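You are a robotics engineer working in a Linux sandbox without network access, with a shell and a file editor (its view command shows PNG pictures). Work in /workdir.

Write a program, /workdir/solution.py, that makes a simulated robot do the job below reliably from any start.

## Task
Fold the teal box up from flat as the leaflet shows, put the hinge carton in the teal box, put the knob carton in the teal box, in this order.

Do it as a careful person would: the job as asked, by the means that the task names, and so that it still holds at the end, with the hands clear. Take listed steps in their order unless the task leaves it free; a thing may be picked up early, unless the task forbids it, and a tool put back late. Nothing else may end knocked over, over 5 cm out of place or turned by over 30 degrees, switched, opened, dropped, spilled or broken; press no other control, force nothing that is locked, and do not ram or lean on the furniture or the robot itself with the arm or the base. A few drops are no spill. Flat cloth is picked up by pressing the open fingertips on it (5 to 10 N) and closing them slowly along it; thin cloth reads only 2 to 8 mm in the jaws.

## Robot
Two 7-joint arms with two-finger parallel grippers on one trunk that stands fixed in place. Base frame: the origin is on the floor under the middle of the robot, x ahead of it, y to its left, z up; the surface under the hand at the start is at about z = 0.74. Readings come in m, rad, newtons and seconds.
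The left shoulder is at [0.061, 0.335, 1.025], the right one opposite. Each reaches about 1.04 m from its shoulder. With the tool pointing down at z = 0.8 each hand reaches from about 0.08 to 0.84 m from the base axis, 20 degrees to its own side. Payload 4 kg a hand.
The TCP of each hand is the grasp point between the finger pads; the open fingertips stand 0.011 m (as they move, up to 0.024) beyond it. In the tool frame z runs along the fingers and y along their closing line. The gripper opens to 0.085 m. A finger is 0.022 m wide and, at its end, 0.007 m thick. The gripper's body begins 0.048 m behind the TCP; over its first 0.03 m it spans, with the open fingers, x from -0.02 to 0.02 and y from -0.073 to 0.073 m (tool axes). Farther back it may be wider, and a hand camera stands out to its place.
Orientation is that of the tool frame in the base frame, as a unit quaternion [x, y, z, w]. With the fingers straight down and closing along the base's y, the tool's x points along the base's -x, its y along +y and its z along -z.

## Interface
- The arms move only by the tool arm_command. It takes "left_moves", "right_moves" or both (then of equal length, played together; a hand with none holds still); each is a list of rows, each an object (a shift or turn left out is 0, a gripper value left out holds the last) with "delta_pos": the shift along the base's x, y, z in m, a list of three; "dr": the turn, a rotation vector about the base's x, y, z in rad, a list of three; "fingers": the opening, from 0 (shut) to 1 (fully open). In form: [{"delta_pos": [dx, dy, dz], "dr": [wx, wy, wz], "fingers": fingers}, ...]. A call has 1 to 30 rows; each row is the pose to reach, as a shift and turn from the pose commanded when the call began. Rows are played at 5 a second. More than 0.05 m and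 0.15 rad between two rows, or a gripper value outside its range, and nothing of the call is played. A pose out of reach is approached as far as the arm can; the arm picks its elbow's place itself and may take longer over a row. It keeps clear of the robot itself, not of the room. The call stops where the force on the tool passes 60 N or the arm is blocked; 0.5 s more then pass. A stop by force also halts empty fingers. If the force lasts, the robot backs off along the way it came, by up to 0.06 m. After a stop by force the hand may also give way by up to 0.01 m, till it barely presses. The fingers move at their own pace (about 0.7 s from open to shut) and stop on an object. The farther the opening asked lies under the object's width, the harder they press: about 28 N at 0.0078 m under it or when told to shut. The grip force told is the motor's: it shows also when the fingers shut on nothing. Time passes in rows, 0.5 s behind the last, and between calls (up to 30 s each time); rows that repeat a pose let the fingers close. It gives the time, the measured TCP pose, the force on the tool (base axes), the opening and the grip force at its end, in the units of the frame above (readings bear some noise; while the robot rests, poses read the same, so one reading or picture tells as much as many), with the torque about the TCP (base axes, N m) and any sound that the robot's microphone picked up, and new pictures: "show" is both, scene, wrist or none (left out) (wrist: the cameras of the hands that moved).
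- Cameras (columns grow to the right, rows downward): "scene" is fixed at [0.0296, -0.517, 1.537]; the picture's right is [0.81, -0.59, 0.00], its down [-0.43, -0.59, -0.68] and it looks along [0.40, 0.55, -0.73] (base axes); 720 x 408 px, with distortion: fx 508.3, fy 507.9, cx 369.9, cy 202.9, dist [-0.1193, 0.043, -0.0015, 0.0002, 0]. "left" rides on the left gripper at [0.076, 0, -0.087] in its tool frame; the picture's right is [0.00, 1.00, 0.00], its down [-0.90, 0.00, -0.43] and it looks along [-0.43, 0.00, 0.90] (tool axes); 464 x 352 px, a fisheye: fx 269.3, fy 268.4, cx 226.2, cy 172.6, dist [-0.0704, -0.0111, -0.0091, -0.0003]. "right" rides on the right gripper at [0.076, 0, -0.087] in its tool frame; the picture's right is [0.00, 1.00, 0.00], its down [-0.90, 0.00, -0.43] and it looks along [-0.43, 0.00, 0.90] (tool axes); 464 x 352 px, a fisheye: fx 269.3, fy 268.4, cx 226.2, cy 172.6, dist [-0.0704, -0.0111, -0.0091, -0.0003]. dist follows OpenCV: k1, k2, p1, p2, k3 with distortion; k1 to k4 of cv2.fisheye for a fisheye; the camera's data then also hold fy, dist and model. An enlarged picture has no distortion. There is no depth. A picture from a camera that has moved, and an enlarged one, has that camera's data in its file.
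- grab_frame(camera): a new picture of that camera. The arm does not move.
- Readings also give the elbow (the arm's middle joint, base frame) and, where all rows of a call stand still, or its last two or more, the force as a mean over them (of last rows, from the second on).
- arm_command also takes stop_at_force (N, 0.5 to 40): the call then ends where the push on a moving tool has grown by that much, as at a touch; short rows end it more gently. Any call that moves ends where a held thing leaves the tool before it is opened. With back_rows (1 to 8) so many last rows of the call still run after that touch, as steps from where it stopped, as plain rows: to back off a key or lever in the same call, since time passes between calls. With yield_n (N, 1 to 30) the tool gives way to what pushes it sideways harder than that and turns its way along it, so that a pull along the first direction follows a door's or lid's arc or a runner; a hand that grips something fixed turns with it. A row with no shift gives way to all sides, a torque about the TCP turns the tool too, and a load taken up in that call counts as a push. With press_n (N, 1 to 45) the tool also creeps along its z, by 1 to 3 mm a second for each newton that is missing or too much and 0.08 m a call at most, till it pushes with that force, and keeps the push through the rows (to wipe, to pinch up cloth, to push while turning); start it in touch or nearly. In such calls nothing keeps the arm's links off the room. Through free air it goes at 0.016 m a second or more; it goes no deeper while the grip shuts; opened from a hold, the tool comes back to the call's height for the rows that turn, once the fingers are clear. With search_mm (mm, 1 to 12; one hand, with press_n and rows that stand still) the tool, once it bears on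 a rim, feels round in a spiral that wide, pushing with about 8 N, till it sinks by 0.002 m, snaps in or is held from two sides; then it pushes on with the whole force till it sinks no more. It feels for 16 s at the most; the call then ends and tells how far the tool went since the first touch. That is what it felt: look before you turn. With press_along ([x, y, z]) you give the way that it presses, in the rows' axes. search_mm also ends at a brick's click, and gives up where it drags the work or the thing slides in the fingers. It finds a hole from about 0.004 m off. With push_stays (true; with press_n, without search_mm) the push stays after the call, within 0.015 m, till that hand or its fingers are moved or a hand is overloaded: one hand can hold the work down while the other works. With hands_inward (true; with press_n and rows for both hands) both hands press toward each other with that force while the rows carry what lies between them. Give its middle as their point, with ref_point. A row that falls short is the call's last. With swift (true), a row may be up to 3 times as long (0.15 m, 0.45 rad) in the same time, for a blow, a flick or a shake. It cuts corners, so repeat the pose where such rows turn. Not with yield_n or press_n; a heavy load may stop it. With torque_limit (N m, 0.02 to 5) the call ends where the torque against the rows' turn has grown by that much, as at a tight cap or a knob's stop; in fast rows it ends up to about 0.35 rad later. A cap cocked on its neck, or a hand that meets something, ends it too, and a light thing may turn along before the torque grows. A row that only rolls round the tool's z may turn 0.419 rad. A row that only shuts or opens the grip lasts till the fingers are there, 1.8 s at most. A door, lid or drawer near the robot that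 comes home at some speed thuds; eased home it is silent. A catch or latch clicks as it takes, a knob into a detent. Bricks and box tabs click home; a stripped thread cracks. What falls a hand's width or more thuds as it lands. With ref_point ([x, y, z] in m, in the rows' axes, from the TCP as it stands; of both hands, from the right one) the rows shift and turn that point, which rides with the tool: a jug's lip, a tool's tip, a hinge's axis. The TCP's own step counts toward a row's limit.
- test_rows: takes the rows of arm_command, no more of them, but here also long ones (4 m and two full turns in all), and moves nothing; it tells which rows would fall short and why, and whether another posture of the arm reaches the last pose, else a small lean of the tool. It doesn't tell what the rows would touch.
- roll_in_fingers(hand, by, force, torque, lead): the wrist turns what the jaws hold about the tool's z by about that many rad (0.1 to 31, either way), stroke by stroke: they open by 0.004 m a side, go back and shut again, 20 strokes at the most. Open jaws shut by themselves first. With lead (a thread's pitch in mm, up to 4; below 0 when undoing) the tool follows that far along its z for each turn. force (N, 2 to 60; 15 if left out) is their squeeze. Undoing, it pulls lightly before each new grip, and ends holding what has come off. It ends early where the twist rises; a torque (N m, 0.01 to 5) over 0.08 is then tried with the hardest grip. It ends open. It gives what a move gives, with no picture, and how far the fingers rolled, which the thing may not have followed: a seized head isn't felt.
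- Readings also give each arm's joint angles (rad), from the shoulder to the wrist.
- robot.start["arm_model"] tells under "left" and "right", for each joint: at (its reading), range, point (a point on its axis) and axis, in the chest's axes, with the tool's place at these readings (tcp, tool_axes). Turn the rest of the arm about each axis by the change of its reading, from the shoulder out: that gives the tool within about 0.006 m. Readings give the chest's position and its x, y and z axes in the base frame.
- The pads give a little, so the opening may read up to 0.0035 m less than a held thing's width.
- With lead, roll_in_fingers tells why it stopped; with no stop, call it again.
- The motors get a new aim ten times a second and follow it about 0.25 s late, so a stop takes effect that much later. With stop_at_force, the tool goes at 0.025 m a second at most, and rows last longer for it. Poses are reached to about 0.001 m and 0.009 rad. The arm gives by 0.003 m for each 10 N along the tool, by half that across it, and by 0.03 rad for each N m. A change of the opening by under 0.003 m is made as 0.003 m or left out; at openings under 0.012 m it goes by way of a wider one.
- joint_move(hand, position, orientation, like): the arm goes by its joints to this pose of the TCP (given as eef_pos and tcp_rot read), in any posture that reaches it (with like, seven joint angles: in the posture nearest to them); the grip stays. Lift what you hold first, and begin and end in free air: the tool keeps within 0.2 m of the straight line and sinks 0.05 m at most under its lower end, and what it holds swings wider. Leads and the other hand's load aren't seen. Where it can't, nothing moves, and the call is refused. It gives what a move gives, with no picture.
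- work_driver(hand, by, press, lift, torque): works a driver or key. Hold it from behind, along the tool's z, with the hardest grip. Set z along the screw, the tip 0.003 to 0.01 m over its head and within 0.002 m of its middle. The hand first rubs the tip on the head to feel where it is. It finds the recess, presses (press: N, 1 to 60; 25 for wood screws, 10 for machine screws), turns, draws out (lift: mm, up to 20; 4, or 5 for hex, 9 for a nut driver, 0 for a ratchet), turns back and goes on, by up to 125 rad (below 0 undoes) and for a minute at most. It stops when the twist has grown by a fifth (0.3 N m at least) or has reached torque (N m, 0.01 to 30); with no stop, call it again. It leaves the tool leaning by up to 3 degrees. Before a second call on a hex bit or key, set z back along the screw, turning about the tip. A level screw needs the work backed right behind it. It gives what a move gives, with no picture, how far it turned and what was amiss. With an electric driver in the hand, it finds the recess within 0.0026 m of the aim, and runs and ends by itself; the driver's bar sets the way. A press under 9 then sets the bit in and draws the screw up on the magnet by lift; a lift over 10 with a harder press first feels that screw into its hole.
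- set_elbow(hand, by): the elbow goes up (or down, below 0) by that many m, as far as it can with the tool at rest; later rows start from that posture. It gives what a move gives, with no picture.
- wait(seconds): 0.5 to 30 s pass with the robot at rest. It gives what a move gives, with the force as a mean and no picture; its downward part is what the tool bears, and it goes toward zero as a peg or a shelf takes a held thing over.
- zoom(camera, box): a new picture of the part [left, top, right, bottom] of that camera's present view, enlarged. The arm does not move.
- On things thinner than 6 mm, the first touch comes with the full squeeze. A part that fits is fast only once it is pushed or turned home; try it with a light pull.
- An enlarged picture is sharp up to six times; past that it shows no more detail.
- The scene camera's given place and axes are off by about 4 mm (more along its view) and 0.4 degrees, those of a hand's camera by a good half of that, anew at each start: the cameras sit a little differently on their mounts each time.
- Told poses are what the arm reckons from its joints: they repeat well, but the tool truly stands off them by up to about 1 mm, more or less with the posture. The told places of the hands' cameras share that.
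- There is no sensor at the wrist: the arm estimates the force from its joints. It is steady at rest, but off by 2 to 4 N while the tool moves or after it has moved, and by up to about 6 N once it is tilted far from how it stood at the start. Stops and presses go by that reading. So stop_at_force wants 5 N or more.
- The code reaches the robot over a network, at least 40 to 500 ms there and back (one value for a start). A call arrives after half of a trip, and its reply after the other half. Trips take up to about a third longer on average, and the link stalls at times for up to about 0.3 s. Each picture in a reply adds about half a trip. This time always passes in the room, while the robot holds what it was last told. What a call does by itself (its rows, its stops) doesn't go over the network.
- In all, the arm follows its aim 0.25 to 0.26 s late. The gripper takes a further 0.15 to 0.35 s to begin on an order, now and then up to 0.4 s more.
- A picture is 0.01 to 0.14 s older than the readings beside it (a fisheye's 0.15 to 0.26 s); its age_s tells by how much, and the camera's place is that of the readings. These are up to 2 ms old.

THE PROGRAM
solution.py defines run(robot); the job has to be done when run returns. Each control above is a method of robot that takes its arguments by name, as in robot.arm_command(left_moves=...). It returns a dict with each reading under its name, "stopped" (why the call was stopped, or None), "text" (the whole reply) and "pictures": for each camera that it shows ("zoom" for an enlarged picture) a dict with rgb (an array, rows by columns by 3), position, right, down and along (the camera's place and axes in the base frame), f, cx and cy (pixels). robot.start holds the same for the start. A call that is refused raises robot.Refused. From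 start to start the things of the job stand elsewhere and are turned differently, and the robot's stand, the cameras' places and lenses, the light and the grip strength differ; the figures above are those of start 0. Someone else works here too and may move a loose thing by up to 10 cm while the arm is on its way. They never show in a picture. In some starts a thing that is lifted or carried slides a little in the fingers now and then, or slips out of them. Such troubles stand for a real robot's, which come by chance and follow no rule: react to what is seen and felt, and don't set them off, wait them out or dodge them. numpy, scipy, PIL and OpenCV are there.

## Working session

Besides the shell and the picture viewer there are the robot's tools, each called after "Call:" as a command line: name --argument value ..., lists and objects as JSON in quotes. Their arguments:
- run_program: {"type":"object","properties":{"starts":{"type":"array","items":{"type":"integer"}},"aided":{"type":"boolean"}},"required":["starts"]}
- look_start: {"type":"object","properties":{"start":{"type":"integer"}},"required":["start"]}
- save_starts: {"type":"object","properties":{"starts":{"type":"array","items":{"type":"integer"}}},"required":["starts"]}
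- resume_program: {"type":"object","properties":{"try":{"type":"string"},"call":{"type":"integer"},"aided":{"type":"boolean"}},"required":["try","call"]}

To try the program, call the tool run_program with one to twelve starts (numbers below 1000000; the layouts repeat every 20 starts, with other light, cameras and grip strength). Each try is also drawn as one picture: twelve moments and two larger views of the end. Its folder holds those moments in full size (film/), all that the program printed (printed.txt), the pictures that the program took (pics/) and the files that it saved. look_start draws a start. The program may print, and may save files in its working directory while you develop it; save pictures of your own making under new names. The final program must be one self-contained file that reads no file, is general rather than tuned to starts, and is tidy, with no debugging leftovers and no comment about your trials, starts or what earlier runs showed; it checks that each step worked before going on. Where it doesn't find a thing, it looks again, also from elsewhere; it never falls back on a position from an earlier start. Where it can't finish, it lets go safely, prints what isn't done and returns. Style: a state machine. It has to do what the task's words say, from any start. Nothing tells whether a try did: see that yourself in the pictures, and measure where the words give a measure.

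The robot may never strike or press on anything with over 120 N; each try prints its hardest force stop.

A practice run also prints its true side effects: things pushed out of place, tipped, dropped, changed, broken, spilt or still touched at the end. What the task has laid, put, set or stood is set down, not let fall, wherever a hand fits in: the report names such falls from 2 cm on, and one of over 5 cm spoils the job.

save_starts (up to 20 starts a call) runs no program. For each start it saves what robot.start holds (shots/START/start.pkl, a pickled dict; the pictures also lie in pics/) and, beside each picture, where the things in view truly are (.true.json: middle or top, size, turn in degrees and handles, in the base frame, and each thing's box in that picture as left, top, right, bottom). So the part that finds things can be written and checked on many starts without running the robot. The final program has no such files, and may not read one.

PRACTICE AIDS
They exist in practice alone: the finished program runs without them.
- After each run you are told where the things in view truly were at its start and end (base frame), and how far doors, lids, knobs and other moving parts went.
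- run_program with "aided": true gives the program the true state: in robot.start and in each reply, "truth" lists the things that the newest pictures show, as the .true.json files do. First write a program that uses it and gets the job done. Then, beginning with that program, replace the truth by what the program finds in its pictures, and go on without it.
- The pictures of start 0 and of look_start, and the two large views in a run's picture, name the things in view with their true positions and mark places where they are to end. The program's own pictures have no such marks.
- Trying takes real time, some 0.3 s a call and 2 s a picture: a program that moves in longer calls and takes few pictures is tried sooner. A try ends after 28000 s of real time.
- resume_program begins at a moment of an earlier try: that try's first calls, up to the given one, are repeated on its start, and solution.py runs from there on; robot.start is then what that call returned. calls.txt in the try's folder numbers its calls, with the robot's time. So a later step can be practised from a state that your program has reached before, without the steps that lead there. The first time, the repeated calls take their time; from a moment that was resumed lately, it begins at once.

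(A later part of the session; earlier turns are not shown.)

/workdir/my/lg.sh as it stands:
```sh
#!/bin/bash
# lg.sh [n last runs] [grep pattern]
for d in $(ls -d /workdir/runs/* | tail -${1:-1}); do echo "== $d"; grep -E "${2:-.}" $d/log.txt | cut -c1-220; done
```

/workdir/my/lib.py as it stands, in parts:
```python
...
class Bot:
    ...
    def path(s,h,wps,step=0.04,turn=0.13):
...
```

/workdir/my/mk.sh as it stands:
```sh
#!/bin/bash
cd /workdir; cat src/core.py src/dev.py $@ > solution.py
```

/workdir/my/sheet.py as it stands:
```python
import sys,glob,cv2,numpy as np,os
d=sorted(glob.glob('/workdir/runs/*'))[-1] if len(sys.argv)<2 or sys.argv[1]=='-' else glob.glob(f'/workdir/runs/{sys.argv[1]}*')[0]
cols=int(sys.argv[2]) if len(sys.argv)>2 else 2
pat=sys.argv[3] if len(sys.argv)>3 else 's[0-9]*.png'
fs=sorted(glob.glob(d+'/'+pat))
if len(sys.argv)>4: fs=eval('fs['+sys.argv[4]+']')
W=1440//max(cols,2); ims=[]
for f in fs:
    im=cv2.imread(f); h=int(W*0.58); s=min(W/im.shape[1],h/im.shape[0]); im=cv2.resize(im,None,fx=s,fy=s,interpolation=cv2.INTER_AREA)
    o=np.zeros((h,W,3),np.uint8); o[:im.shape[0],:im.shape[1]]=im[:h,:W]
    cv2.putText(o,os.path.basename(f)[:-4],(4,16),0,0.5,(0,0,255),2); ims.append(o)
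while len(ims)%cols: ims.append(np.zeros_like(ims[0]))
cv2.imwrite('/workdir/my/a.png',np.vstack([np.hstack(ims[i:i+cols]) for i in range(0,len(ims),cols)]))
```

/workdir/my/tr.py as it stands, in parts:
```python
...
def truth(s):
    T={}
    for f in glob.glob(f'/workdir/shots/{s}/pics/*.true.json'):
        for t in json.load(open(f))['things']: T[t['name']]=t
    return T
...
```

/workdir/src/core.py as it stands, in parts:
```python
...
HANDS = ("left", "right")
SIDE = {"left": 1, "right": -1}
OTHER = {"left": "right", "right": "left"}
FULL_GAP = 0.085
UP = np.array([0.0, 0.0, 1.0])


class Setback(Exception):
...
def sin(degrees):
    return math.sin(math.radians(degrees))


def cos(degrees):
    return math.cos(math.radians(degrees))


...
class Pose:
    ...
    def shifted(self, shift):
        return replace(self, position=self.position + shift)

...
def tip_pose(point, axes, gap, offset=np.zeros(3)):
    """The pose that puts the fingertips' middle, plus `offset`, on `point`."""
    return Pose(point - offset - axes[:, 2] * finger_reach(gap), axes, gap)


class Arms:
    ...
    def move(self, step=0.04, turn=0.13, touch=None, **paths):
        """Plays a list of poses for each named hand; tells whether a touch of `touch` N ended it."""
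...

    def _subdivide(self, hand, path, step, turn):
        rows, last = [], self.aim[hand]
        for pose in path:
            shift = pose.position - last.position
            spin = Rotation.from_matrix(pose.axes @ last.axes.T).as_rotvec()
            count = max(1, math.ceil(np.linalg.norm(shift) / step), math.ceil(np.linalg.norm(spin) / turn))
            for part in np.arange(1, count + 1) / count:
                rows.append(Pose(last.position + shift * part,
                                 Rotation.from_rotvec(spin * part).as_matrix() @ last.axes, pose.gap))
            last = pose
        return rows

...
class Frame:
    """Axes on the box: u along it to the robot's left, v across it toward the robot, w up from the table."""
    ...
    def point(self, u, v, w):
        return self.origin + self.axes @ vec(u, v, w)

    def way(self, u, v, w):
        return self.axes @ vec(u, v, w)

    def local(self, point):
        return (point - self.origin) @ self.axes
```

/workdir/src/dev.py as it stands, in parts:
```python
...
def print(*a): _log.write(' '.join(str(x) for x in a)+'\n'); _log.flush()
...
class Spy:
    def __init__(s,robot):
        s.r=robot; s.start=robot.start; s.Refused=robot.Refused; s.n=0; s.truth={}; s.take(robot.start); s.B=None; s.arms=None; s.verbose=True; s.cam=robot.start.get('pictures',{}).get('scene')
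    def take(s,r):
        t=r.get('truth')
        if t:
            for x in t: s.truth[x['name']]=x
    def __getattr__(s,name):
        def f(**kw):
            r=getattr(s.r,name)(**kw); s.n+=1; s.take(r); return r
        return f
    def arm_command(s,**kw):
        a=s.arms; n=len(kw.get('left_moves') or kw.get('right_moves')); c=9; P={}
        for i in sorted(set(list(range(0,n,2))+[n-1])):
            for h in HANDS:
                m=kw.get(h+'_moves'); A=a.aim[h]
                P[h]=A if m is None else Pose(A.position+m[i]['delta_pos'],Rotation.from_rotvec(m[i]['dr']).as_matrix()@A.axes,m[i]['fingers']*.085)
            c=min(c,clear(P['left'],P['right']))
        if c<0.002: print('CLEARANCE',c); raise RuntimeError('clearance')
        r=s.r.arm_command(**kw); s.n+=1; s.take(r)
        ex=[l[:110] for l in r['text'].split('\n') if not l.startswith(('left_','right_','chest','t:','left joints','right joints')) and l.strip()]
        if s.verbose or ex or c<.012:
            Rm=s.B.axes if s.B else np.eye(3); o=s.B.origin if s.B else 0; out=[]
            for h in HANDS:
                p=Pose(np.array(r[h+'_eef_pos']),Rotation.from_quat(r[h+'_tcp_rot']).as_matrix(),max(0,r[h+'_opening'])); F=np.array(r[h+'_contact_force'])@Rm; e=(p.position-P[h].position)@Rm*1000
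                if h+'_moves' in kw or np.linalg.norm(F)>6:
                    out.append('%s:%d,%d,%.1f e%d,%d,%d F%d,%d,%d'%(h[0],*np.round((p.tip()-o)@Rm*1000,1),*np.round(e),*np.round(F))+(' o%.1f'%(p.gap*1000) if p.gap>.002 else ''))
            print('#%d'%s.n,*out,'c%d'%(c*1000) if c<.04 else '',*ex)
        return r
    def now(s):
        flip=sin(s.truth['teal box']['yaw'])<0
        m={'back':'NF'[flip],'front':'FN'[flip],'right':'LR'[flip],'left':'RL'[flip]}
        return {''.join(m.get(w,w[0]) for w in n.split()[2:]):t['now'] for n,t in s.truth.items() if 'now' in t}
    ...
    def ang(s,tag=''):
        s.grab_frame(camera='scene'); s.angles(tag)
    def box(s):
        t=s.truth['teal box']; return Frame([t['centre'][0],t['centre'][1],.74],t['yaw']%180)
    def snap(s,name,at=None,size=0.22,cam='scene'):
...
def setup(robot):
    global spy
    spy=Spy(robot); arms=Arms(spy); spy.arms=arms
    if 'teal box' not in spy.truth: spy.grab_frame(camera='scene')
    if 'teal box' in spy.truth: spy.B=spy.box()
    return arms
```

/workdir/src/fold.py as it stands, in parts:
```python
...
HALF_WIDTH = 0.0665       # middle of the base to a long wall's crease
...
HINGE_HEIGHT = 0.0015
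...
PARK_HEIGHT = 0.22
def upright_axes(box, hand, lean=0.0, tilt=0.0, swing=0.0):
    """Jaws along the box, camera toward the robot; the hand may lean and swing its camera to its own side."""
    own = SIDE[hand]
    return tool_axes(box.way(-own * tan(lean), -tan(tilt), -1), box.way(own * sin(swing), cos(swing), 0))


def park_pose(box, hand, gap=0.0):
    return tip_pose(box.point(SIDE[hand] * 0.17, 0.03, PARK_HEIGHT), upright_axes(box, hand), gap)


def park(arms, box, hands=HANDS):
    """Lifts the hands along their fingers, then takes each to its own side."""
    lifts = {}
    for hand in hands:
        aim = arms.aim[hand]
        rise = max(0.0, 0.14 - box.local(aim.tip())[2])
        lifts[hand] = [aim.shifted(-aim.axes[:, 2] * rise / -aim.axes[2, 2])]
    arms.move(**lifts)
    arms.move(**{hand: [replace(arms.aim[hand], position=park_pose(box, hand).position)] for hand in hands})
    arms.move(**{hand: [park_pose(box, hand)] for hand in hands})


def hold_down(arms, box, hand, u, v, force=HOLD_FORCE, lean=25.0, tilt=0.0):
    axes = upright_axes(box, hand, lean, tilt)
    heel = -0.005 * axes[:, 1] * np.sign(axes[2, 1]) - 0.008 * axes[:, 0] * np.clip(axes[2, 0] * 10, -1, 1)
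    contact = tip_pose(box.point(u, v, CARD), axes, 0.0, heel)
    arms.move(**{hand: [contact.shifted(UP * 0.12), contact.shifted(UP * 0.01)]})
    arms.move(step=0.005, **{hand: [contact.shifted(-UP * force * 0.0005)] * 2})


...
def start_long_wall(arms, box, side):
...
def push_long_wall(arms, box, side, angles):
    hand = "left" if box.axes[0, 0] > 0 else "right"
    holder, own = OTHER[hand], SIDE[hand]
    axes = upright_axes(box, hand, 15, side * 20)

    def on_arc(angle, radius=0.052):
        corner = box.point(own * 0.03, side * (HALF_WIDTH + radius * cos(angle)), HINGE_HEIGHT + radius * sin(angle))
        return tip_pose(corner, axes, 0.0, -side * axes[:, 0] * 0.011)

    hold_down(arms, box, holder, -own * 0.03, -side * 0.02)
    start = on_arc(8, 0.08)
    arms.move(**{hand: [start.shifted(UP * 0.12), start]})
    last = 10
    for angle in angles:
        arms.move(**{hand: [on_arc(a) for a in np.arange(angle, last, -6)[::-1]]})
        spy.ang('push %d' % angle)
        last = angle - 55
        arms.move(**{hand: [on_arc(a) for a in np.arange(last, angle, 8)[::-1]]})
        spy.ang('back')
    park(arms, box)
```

View /workdir/runs/017_start13/film.png

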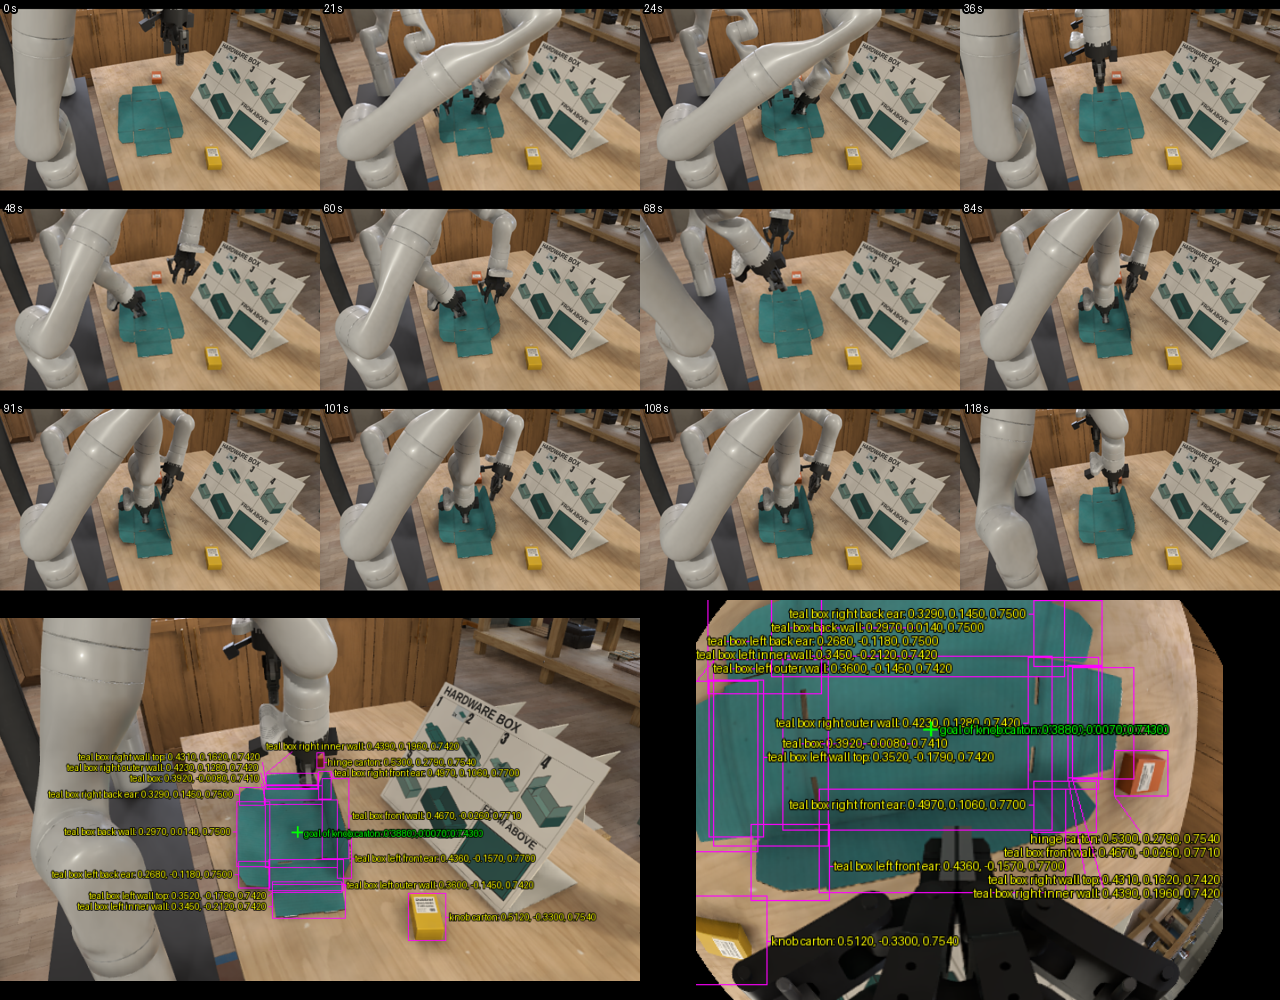

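```bash
cd /workdir && cat > my/t1.py <<'EOF'
import sys,numpy as np
sys.path.insert(0,'my'); from tr import truth
exec(open('src/core.py').read())
np.set_printoptions(precision=0,suppress=True)
print(truth(0)['leaflet'])
for s in range(20):
    t=truth(s); b=t['teal box']; B=Frame([*b['centre'][:2],.74],b['yaw']%180)
    out=[s,round(b['yaw']%180)]
    if 'leaflet' in t:
        l=t['leaflet']; L=Frame([*l['centre'][:2],.74],l['yaw']%180)
        a,c=[B.local(L.point(x,.0965,0))[:2]*1000 for x in (.21,-.21)]
        out+=['leaf',a,c]
    for n in ('hinge carton','knob carton'):
        if n in t: out+=[B.local(np.array(t[n]['centre']))[:2]*1000,round((t[n]['yaw']-b['yaw'])%180)]
    print(*out)
EOF
python3 my/t1.py
```

```text
Traceback (most recent call last):
  File "/workdir/my/t1.py", line 5, in <module>
    print(truth(0)['leaflet'])
          ~~~~~~~~^^^^^^^^^^^
KeyError: 'leaflet'
```

```bash
cd /workdir && sed -i 's/truth(0)\[/truth(13)[/' my/t1.py && python3 my/t1.py
```

```text
{'name': 'leaflet', 'centre': [0.723, -0.162, 0.873], 'size': [0.42, 0.193, 0.265], 'yaw': -87.0, 'tilt': 0, 'foot_top_z': [0.74, 1.005], 'box': [-38, 174, 156, 362]}
0 47 [273. 231.] 95 [-252. -118.] 161
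1 75 [326. -18.] 3 [-421.  -88.] 157
2 83 leaf [ 190. -196.] [-230. -174.] [299. 118.] 87 [-381.  -35.] 164
3 119 [ 206. -255.] 71 [-217.  237.] 118
4 81 leaf [ 394. -153.] [ -24. -197.] [355. -59.] 107 [-354.  -21.] 52
5 81 [317.  34.] 38 [-312.  -87.] 45
6 61 leaf [261. -81.] [-106. -285.] [245. 125.] 36 [-310. -314.] 159
7 64 leaf [ 195. -173.] [-216. -261.] [300. 138.] 173 [-440.  -83.] 98
8 83 [321. 190.] 1 [-305.   69.] 160
9 50 leaf [337.  -6.] [  56. -318.] [214. 314.] 108 [-109. -323.] 88
10 79 [186. 176.] 60 [-425.  -79.] 128
11 107 leaf [ 173. -228.] [-245. -184.] [ 306. -194.] 6 [-234.  118.] 49
12 93 [ 295. -131.] 143 [-383.   31.] 173
13 77 leaf [  91. -210.] [-313. -325.] [302. -73.] 84 [-295. -192.] 81
14 106 leaf [  97. -260.] [-295. -109.] [ 207. -168.] 76 [-348.  -46.] 154
15 81 leaf [ 303. -163.] [-116. -192.] [387.  -4.] 75 [-422.   42.] 92
16 69 [355. 183.] 125 [-304. -150.] 6
17 93 leaf [ 313. -218.] [-106. -248.] [ 330. -121.] 24 [-295. -146.] 88
18 67 leaf [234. -97.] [-150. -268.] [354. 136.] 143 [-281.  -24.] 15
19 80 [341. 120.] 112 [-166. -175.] 149
```

```bash
cd /workdir && python3 - <<'EOF'
s=open('src/dev.py').read()
s=s.replace("""            print('#%d'%s.n,*out,""","""            s.J.write('#%d '%s.n+' | '.join(' '.join('%d'%x for x in np.degrees(r[h+'_joint angles']))+' E%d,%d,%d'%tuple(np.array(r[h+'_elbow'])*100) for h in HANDS)+'\\n'); s.J.flush()
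            print('#%d'%s.n,*out,""").replace("s.verbose=True;","s.verbose=True; s.J=open('joints.txt','w');")
open('src/dev.py','w').write(s)
EOF
cat > my/e.py <<'EOF'
def run(robot):
    arms=setup(robot); box=spy.B
    arms.move(**{h:[park_pose(box,h)] for h in HANDS})
    for side in (1,-1):
        start_long_wall(arms,box,side); spy.ang('parked'); box=spy.B=spy.box()
    for side in (-1,1):
        push_long_wall(arms,box,side,(140,150,160)); spy.ang('parked'); box=spy.B=spy.box()
    spy.snap('end')
EOF
my/mk.sh src/fold.py my/e.py
```

```text
(no output)
```

Call:
run_program --starts '[13]' --aided true

```text
start 13: the program crashed; ended at 113 s after 53 calls; force stops 0; side effects: none; picture: runs/018_start13/film.png
truly, at the start (base frame, m): teal box middle [0.391, 0.001, 0.741], turned 77.0 degrees; hinge carton middle [0.53, 0.279, 0.754], turned 161.0 degrees; teal box inside top [0.387, 0.002, 0.743], turned 77.0 degrees; knob carton middle [0.512, -0.33, 0.754], turned -22.0 degrees; teal box right inner wall middle [0.438, 0.205, 0.741], turned to 0.0 degrees (shut 90.0, open 0.0); teal box right wall top middle [0.43, 0.172, 0.741], turned to 0.0 degrees (shut 90.0, open 0.0); teal box left front ear middle [0.456, -0.152, 0.741], turned to 0.0 degrees (shut 90.0, open 0.0); teal box left wall top middle [0.352, -0.169, 0.741], turned to 0.0 degrees (shut 90.0, open 0.0); teal box left outer wall middle [0.36, -0.135, 0.741], turned to 0.0 degrees (shut 90.0, open 0.0); teal box left inner wall middle [0.345, -0.203, 0.741], turned to 0.0 degrees (shut 90.0, open 0.0); teal box right outer wall middle [0.423, 0.138, 0.741], turned to 0.0 degrees (shut 90.0, open 0.0); teal box right front ear middle [0.516, 0.111, 0.741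], turned to 0.0 degrees (shut 90.0, open 0.0); teal box right back ear middle [0.327, 0.154, 0.741], turned to 0.0 degrees (shut 90.0, open 0.0); teal box front wall middle [0.487, -0.021, 0.741], turned to 0.0 degrees (shut 90.0, open 0.0); teal box left back ear middle [0.267, -0.108, 0.741], turned to 0.0 degrees (shut 90.0, open 0.0); leaflet middle [0.723, -0.162, 0.873], turned -87.0 degrees
truly, at the end (base frame, m): teal box middle [0.391, -0.008, 0.742], turned 77.0 degrees; hinge carton middle [0.53, 0.279, 0.754], turned 161.0 degrees; teal box inside top [0.387, -0.007, 0.743], turned 77.0 degrees; knob carton middle [0.512, -0.33, 0.754], turned -22.0 degrees; teal box front wall middle [0.459, -0.024, 0.773], turned to 84.7 degrees (shut 90.0, open 0.0); teal box left front ear middle [0.439, -0.155, 0.771], turned to -20.4 degrees (shut 90.0, open 0.0); teal box left outer wall middle [0.36, -0.144, 0.742], turned to -0.0 degrees (shut 90.0, open 0.0); teal box back wall middle [0.296, 0.014, 0.75], turned to 15.2 degrees (shut 90.0, open 0.0); teal box left wall top middle [0.352, -0.178, 0.742], turned to 0.0 degrees (shut 90.0, open 0.0); teal box left back ear middle [0.267, -0.118, 0.749], turned to 0.1 degrees (shut 90.0, open 0.0); teal box right front ear middle [0.499, 0.104, 0.771], turned to -20.4 degrees (shut 90.0, open 0.0); teal box left inner wall middle [0.344, -0.212, 0.742], turned to 0.0 degrees (shut 90.0, open 0.0); teal box right outer wall middle [0.423, 0.129, 0.742], turned to 0.0 degrees (shut 90.0, open 0.0); teal box right wall top middle [0.43, 0.162, 0.742], turned to -0.0 degrees (shut 90.0, open 0.0); teal box right back ear middle [0.328, 0.145, 0.749], turned to 0.1 degrees (shut 90.0, open 0.0); teal box right inner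 wall middle [0.438, 0.196, 0.742], turned to -0.0 degrees (shut 90.0, open 0.0)
truly, parts that move: teal box right inner wall turns from 90 (shut) to 0 (open) degrees: 0 at the start, 0 to 0 on the way, -0 at the end; teal box right wall top turns from 90 (shut) to 0 (open) degrees: 0 at the start, 0 to 0 on the way, -0 at the end; teal box left front ear turns from 90 (shut) to 0 (open) degrees: 0 at the start, -32.8 to 0 on the way, -20.4 at the end; teal box left wall top turns from 90 (shut) to 0 (open) degrees: 0 at the start, 0 to 0 on the way, 0 at the end; teal box left outer wall turns from 90 (shut) to 0 (open) degrees: 0 at the start, 0 to 0.1 on the way, -0 at the end; teal box left inner wall turns from 90 (shut) to 0 (open) degrees: 0 at the start, 0 to 0 on the way, 0 at the end; teal box right outer wall turns from 90 (shut) to 0 (open) degrees: 0 at the start, 0 to 0.1 on the way, 0 at the end; teal box right front ear turns from 90 (shut) to 0 (open) degrees: 0 at the start, -32.8 to 0 on the way, -20.4 at the end
Traceback (most recent call last):
  File "solution.py", line 347, in run
    push_long_wall(arms,box,side,(140,150,160)); spy.ang('parked'); box=spy.B=spy.box()
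    ~~~~~~~~~~~~~~^^^^^^^^^^^^^^^^^^^^^^^^^^^^^
  File "solution.py", line 330, in push_long_wall
    hold_down(arms, box, holder, -own * 0.03, -side * 0.02)
    ~~~~~~~~~^^^^^^^^^^^^^^^^^^^^^^^^^^^^^^^^^^^^^^^^^^^^^^
  File "solution.py", line 269, in hold_down
    arms.move(**{hand: [contact.shifted(UP * 0.12), contact.shifted(UP * 0.01)]})
    ~~~~~~~~~^^^^^^^^^^^^^^^^^^^^^^^^^^^^^^^^^^^^^^^^^^^^^^^^^^^^^^^^^^^^^^^^^^^^
  File "solution.py", line 115, in move
    raise Setback(reply["stopped"] or "a pose was out of reach")
<run_path>.Setback: a pose was out of reach
```

```bash
cd /workdir && my/lg.sh | tail -n +34; cat $(ls -d runs/* | tail -1)/joints.txt
```

```text
  > parked d-5,2,-0.0  Fw=20 Nw=15
#34 r:-26,20,15.4 e-1,1,0 F1,-1,1 
#35 r:-26,20,2.9 e-1,0,12 F-5,4,31 
#36 l:28,-156,9.1 e0,0,0 F-1,-3,1 r:-25,20,2.9 e-1,0,12 F-4,4,30 
#37 l:29,-40,34.5 e1,-3,3 F-1,-8,6 r:-25,20,2.9 e-1,0,12 F-4,3,31 c25
  > push 140 d0,0,-0.0  Fw=137 LFe=-4 Nw=15 RFe=-4
#39 l:29,-81,49.7 e0,0,0 F-2,-2,1 r:-25,20,2.9 e0,0,12 F-4,4,31 c30
  > back d0,0,-0.0  Fw=86 LFe=-1 Nw=15 RFe=-1
#41 l:29,-36,30.4 e0,-4,6 F1,-8,11 r:-25,20,2.9 e0,0,12 F-4,3,31 c22
  > push 150 d0,0,-0.0  Fw=143 LFe=-17 Nw=15 RFe=-17
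#43 l:28,-72,49.9 e0,0,0 F-2,-1,2 r:-25,20,2.9 e0,0,12 F-4,4,30 c24
  > back d0,0,-0.0  Fw=96 LFe=-5 Nw=15 RFe=-5
#45 l:29,-33,26.8 e0,-5,11 F2,-6,21 r:-25,20,2.9 e0,0,12 F-4,3,30 c18
  > push 160 d0,0,-0.0  Fw=149 LFe=-33 Nw=15 RFe=-33
#47 l:29,-63,48.6 e0,0,0 F-1,0,0 r:-25,20,2.9 e0,0,12 F-4,3,30 c21
  > back d0,0,-0.0  Fw=106 LFe=-20 Nw=15 RFe=-20
#49 l:54,-97,139.6 e0,0,0 F-1,-1,0 r:-95,20,139.9 e0,0,0 F1,0,0 
#50 l:164,37,222.0 e1,0,0 F-4,-2,0 r:-159,30,222.6 e0,0,0 F2,-1,1 
#51 l:170,30,219.5 e0,0,-1 F-2,-4,0 r:-170,30,220.1 e0,0,0 F0,0,0 
  > parked d-1,1,-0.0  Fw=85 LFe=-20 Nw=15 RFe=-20
#53 r:-34,-16,132.4 e-8,4,118 F-1,0,1  right hand out of reach, approached as far as the arm can: row 5 (row 5: joint 3, 7 at its end (1 is at the sh
#1 2 14 -27 103 7 63 160 E16,33,143 | -10 9 -48 112 8 61 125 E12,-34,144
#2 44 15 -21 120 20 40 23 E14,25,143 | -10 9 -48 112 8 61 125 E12,-34,144
#3 44 15 -21 120 20 40 23 E14,25,143 | -3 58 -44 96 10 42 136 E41,-35,124
#4 44 15 -21 120 20 40 23 E14,25,143 | -3 59 -44 96 11 41 137 E41,-35,124
#5 44 15 -21 120 20 40 23 E14,25,143 | -3 59 -44 97 11 40 137 E41,-35,124
#6 58 32 -4 128 40 15 2 E18,13,137 | -3 59 -44 97 11 39 137 E41,-35,124
#7 59 34 -2 129 41 13 1 E18,12,137 | -3 59 -44 97 11 39 137 E41,-35,124
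#8 53 35 -7 125 39 16 6 E20,13,136 | -3 59 -43 97 11 39 137 E41,-35,124
#10 45 30 -15 122 34 25 13 E21,17,138 | -3 59 -43 97 11 39 137 E41,-35,124
#12 52 29 -11 126 36 22 7 E18,17,139 | -3 59 -43 97 11 39 137 E41,-35,124
#14 43 15 -23 121 22 40 20 E14,25,143 | -13 49 -49 86 6 64 141 E36,-41,130
#15 10 7 -17 112 6 50 71 E11,32,144 | -37 27 -63 108 -5 66 149 E20,-45,139
#16 0 15 -30 102 8 63 159 E17,33,143 | -17 11 -58 111 11 62 121 E13,-36,143
#18 31 52 -10 51 4 85 63 E34,15,128 | -17 11 -58 111 11 62 121 E13,-36,143
#19 31 52 -10 51 4 85 63 E34,15,128 | 35 42 -29 133 120 39 -8 E29,-16,133
#20 31 52 -10 51 4 85 63 E34,15,128 | 35 45 -30 134 124 43 -13 E30,-16,132
#21 31 52 -10 51 4 85 63 E34,15,128 | 34 45 -30 134 124 42 -12 E30,-16,132
#22 32 60 -8 60 4 69 63 E37,13,123 | 34 45 -30 134 124 42 -12 E30,-16,132
#23 32 60 -8 60 4 67 63 E37,13,123 | 34 45 -30 134 124 42 -12 E30,-16,132
#24 32 56 -9 68 4 62 62 E36,14,125 | 34 45 -30 134 124 42 -12 E30,-16,132
#26 32 52 -9 70 4 65 61 E34,15,128 | 34 45 -30 134 125 42 -12 E30,-16,132
#28 31 57 -9 61 4 71 63 E36,14,125 | 34 45 -30 134 125 42 -12 E30,-16,132
#30 31 53 -10 49 3 86 63 E35,15,127 | 37 13 -35 138 77 30 22 E13,-27,143
#31 15 20 -10 94 1 75 76 E20,29,141 | 37 -12 0 138 16 25 110 E-1,-39,143
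#32 0 16 -30 102 8 63 158 E17,33,142 | 41 5 10 113 -1 61 136 E9,-30,144
#34 1 16 -30 102 8 63 158 E17,33,142 | 7 41 -32 129 -32 -4 170 E33,-29,134
#35 1 16 -30 102 8 63 158 E17,33,143 | 8 43 -30 130 -17 -7 156 E34,-29,133
#36 16 71 -27 43 7 82 163 E44,22,116 | 8 43 -30 130 -16 -7 156 E34,-29,133
#37 11 55 -29 78 5 63 159 E40,26,126 | 8 43 -31 130 -16 -7 156 E34,-29,133
#39 13 59 -29 66 5 72 160 E41,25,124 | 8 43 -31 130 -16 -7 156 E34,-29,133
#41 11 55 -29 79 4 62 159 E40,26,126 | 8 43 -31 130 -16 -7 156 E34,-29,133
#43 12 58 -29 69 5 70 160 E40,25,125 | 8 43 -31 130 -16 -7 156 E34,-29,133
#45 11 56 -30 80 5 61 159 E40,26,126 | 8 43 -31 130 -16 -7 156 E34,-29,133
#47 12 57 -29 71 4 69 160 E40,25,125 | 8 43 -31 130 -16 -7 156 E34,-29,133
#49 11 54 -30 59 4 85 161 E39,26,127 | -16 18 -45 130 -16 21 156 E17,-37,142
#50 -12 33 -43 88 3 82 166 E27,38,138 | -94 4 -103 126 -25 47 173 E4,-35,144
#51 -6 18 -41 101 13 64 153 E18,35,142 | -92 -12 -109 112 -13 63 154 E5,-23,143
#53 -6 18 -41 101 13 65 153 E18,35,142 | -152 -20 -174 119 -38 32 175 E18,-24,141
```

```bash
cd /workdir && python3 - <<'EOF'
s=open('src/core.py').read()
s=s.replace('''    def _subdivide(self''','''    def settle_posture(self, hand):
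        """Brings an arm whose elbow or wrist has wandered back to its usual posture, in free air."""
        wander = np.abs(np.array(self.readings[hand + "_joint angles"]) - USUAL_POSTURE)
        if wander[[0, 2, 4]].max() > math.radians(50) or self.readings[hand + "_joint angles"][1] < 0:
            aim = self.aim[hand]
            reply = self.robot.joint_move(hand=hand, position=aim.position.tolist(), like=USUAL_POSTURE.tolist(),
                                          orientation=Rotation.from_matrix(aim.axes).as_quat().tolist())
            self.readings.update(reply)

    def _subdivide(self''').replace('''UP = np.array([0.0, 0.0, 1.0])
''','''UP = np.array([0.0, 0.0, 1.0])
USUAL_POSTURE = np.radians([0, 20, -30, 100, 10, 60, 140])
''')
open('src/core.py','w').write(s)
s=open('src/dev.py').read()
s=s.replace("r=getattr(s.r,name)(**kw); s.n+=1; s.take(r); return r","""r=getattr(s.r,name)(**kw); s.n+=1; s.take(r)
            if name=='joint_move': print('#%d JM'%s.n,kw['hand'],np.degrees(s.arms.readings[kw['hand']+'_joint angles']).round(),'->',np.degrees(r[kw['hand']+'_joint angles']).round(),r['stopped'] or '')
            return r""")
open('src/dev.py','w').write(s)
s=open('src/fold.py').read()
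s=s.replace('''    arms.move(**{hand: [park_pose(box, hand)] for hand in hands})
''','''    arms.move(**{hand: [park_pose(box, hand)] for hand in hands})
    for hand in hands:
        arms.settle_posture(hand)
''').replace("0.17, 0.03, PARK_HEIGHT","0.17, 0.0, PARK_HEIGHT")
s=s.replace("hold_down(arms, box, holder, -own * 0.03, -side * 0.02)","hold_down(arms, box, holder, -own * 0.04, -side * 0.02, lean=18)")
s=s.replace("last = angle - 55","last = angle - 70")
s+='''

EAR_CREASE = 0.105


def fold_ear(arms, box, hand, side, wall_angle, angles):
    own = SIDE[hand]
    rise = box.way(0, side * cos(wall_angle), sin(wall_angle))
    inward = box.way(0, -side * sin(wall_angle), cos(wall_angle))
    along = box.way(own, 0, 0)
    hinge = box.point(own * EAR_CREASE, side * HALF_WIDTH, HINGE_HEIGHT) + rise * 0.025
    axes = upright_axes(box, hand)

    def on_arc(angle):
        face = inward * cos(angle) - along * sin(angle)
        return tip_pose(hinge + (along * cos(angle) + inward * sin(angle)) * 0.042 - face * 0.013, axes, 0.0)

    start = on_arc(-25)
    arms.move(**{hand: [start.shifted(UP * 0.1), start]})
    last = -25
    for angle in angles:
        arms.move(**{hand: [on_arc(a) for a in np.arange(angle, last, -10)[::-1]]})
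        spy.ang('ear %d' % angle)
        last = angle
    arms.move(**{hand: [on_arc(a) for a in np.arange(60, last, 15)[::-1]]})
    arms.move(**{hand: [on_arc(60).shifted(along * 0.01), on_arc(60).shifted(along * 0.01 + UP * 0.08)]})
    spy.ang('back')
'''
open('src/fold.py','w').write(s)
EOF
cat > my/e.py <<'EOF'
def run(robot):
    arms=setup(robot); box=spy.B; spy.verbose=False
    arms.move(**{h:[park_pose(box,h)] for h in HANDS})
    for side in (1,-1):
        start_long_wall(arms,box,side); spy.ang('parked'); box=spy.B=spy.box()
    for side in (-1,1):
        push_long_wall(arms,box,side,(140,)); spy.ang('parked'); box=spy.B=spy.box()
    spy.snap('walls'); print('MARK',spy.n); spy.verbose=True
    for hand in HANDS:
        hold_down(arms, box, OTHER[hand], -SIDE[hand]*0.04, 0, force=20, lean=15)
        for side in (1,-1):
            fold_ear(arms,box,hand,side,spy.now()['Nw' if side>0 else 'Fw'],(45,90,130,160) if hand=='left' else (170,))
        park(arms,box); spy.snap('ears'); box=spy.B=spy.box()
    print('MARK',spy.n)
EOF
my/mk.sh src/fold.py my/e.py
```

```text
(no output)
```

Call:
run_program --starts '[13]' --aided true

```text
start 13: the program crashed; ended at 106 s after 47 calls; force stops 0; side effects: kit box is still touched; picture: runs/019_start13/film.png
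truly, at the start (base frame, m): teal box middle [0.391, 0.001, 0.741], turned 77.0 degrees; hinge carton middle [0.53, 0.279, 0.754], turned 161.0 degrees; teal box inside top [0.387, 0.002, 0.743], turned 77.0 degrees; knob carton middle [0.512, -0.33, 0.754], turned -22.0 degrees; teal box right inner wall middle [0.438, 0.205, 0.741], turned to 0.0 degrees (shut 90.0, open 0.0); teal box right wall top middle [0.43, 0.172, 0.741], turned to 0.0 degrees (shut 90.0, open 0.0); teal box left front ear middle [0.456, -0.152, 0.741], turned to 0.0 degrees (shut 90.0, open 0.0); teal box left wall top middle [0.352, -0.169, 0.741], turned to 0.0 degrees (shut 90.0, open 0.0); teal box left outer wall middle [0.36, -0.135, 0.741], turned to 0.0 degrees (shut 90.0, open 0.0); teal box left inner wall middle [0.345, -0.203, 0.741], turned to 0.0 degrees (shut 90.0, open 0.0); teal box right outer wall middle [0.423, 0.138, 0.741], turned to 0.0 degrees (shut 90.0, open 0.0); teal box right front ear middle [0.516, 0.111, 0.741], turned to 0.0 degrees (shut 90.0, open 0.0); teal box right back ear middle [0.327, 0.154, 0.741], turned to 0.0 degrees (shut 90.0, open 0.0); teal box front wall middle [0.487, -0.021, 0.741], turned to 0.0 degrees (shut 90.0, open 0.0); teal box left back ear middle [0.267, -0.108, 0.741], turned to 0.0 degrees (shut 90.0, open 0.0); leaflet middle [0.723, -0.162, 0.873], turned -87.0 degrees
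truly, at the end (base frame, m): teal box middle [0.392, -0.007, 0.741], turned 77.0 degrees; hinge carton middle [0.53, 0.279, 0.754], turned 161.0 degrees; teal box inside top [0.388, -0.007, 0.743], turned 77.0 degrees; knob carton middle [0.512, -0.33, 0.754], turned -22.0 degrees; teal box front wall middle [0.466, -0.025, 0.772], turned to 72.0 degrees (shut 90.0, open 0.0); teal box left outer wall middle [0.361, -0.144, 0.742], turned to 0.0 degrees (shut 90.0, open 0.0); teal box left front ear middle [0.436, -0.156, 0.77], turned to -1.1 degrees (shut 90.0, open 0.0); teal box back wall middle [0.297, 0.014, 0.75], turned to 15.5 degrees (shut 90.0, open 0.0); teal box left wall top middle [0.353, -0.178, 0.742], turned to 0.0 degrees (shut 90.0, open 0.0); teal box left back ear middle [0.268, -0.117, 0.75], turned to 0.0 degrees (shut 90.0, open 0.0); teal box left inner wall middle [0.345, -0.211, 0.742], turned to -0.0 degrees (shut 90.0, open 0.0); teal box right back ear middle [0.329, 0.145, 0.75], turned to 0.0 degrees (shut 90.0, open 0.0); teal box right outer wall middle [0.423, 0.129, 0.742], turned to 0.0 degrees (shut 90.0, open 0.0); teal box right front ear middle [0.497, 0.107, 0.77], turned to -1.1 degrees (shut 90.0, open 0.0); teal box right wall top middle [0.431, 0.163, 0.742], turned to 0.0 degrees (shut 90.0, open 0.0); teal box right inner wall middle [0.439, 0.196, 0.742], turned to 0.0 degrees (shut 90.0, open 0.0)
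truly, parts that move: teal box right inner wall turns from 90 (shut) to 0 (open) degrees: 0 at the start, 0 to 0 on the way, 0 at the end; teal box right wall top turns from 90 (shut) to 0 (open) degrees: 0 at the start, 0 to 0 on the way, 0 at the end; teal box left front ear turns from 90 (shut) to 0 (open) degrees: 0 at the start, -3.8 to 0 on the way, -1.1 at the end; teal box left wall top turns from 90 (shut) to 0 (open) degrees: 0 at the start, 0 to 0 on the way, 0 at the end; teal box left outer wall turns from 90 (shut) to 0 (open) degrees: 0 at the start, 0 to 0.1 on the way, 0 at the end; teal box left inner wall turns from 90 (shut) to 0 (open) degrees: 0 at the start, 0 to 0 on the way, -0 at the end; teal box right outer wall turns from 90 (shut) to 0 (open) degrees: 0 at the start, 0 to 0.1 on the way, 0 at the end; teal box right front ear turns from 90 (shut) to 0 (open) degrees: 0 at the start, -3.8 to 0 on the way, -1.1 at the end
Traceback (most recent call last):
  File "solution.py", line 388, in run
    push_long_wall(arms,box,side,(140,)); spy.ang('parked'); box=spy.B=spy.box()
    ~~~~~~~~~~~~~~^^^^^^^^^^^^^^^^^^^^^^
  File "solution.py", line 346, in push_long_wall
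    arms.move(**{hand: [start.shifted(UP * 0.12), start]})
    ~~~~~~~~~^^^^^^^^^^^^^^^^^^^^^^^^^^^^^^^^^^^^^^^^^^^^^
  File "solution.py", line 116, in move
    raise Setback(reply["stopped"] or "a pose was out of reach")
<run_path>.Setback: a pose was out of reach
```

```bash
cd /workdir && my/lg.sh | sed 's/ r:-[0-9,.-]* e[0-9,-]* F-[0-9,-]*,2[0-9]//' ; python3 my/sheet.py - 3
```

```text
== /workdir/runs/019_start13
  > depth=18.0 d1,-6,-0.0 
  > top d1,-6,-0.0  Nw=39
  > released d1,-6,-0.0  Nw=16
  > parked d-3,-5,-0.0  Nw=16
  > depth=18.0 d0,0,-0.0  Fw=7 Nw=16
  > top d0,0,-0.0  Fw=46 Nw=16
  > released d0,0,-0.0  Fw=20 Nw=16
  > parked d-4,2,-0.0  Fw=20 Nw=16
  > push 140 d0,0,-0.0  Fw=137 LFe=-4 Nw=16 RFe=-4
  > back d0,0,-0.0  Fw=72 LFe=-1 Nw=16 RFe=-1
  > parked d-1,0,-0.0  Fw=72 LFe=-1 Nw=16 RFe=-1
#47 l:29,156,115.9 e1,0,107 F0,-2,0  left hand out of reach, approached as far as the arm can: row 7 (row 7: joint 4 at its end (1 is at the shouldTraceback (most recent call last):
  File "/workdir/my/sheet.py", line 13, in <module>
    cv2.imwrite('/workdir/my/a.png',np.vstack([np.hstack(ims[i:i+cols]) for i in range(0,len(ims),cols)]))
                                    ~~~~~~~~~^^^^^^^^^^^^^^^^^^^^^^^^^^^^^^^^^^^^^^^^^^^^^^^^^^^^^^^^^^^^
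    return _nx.concatenate(arrs, 0, dtype=dtype, casting=casting)
           ~~~~~~~~~~~~~~~^^^^^^^^^^^^^^^^^^^^^^^^^^^^^^^^^^^^^^^
ValueError: need at least one array to concatenate
```

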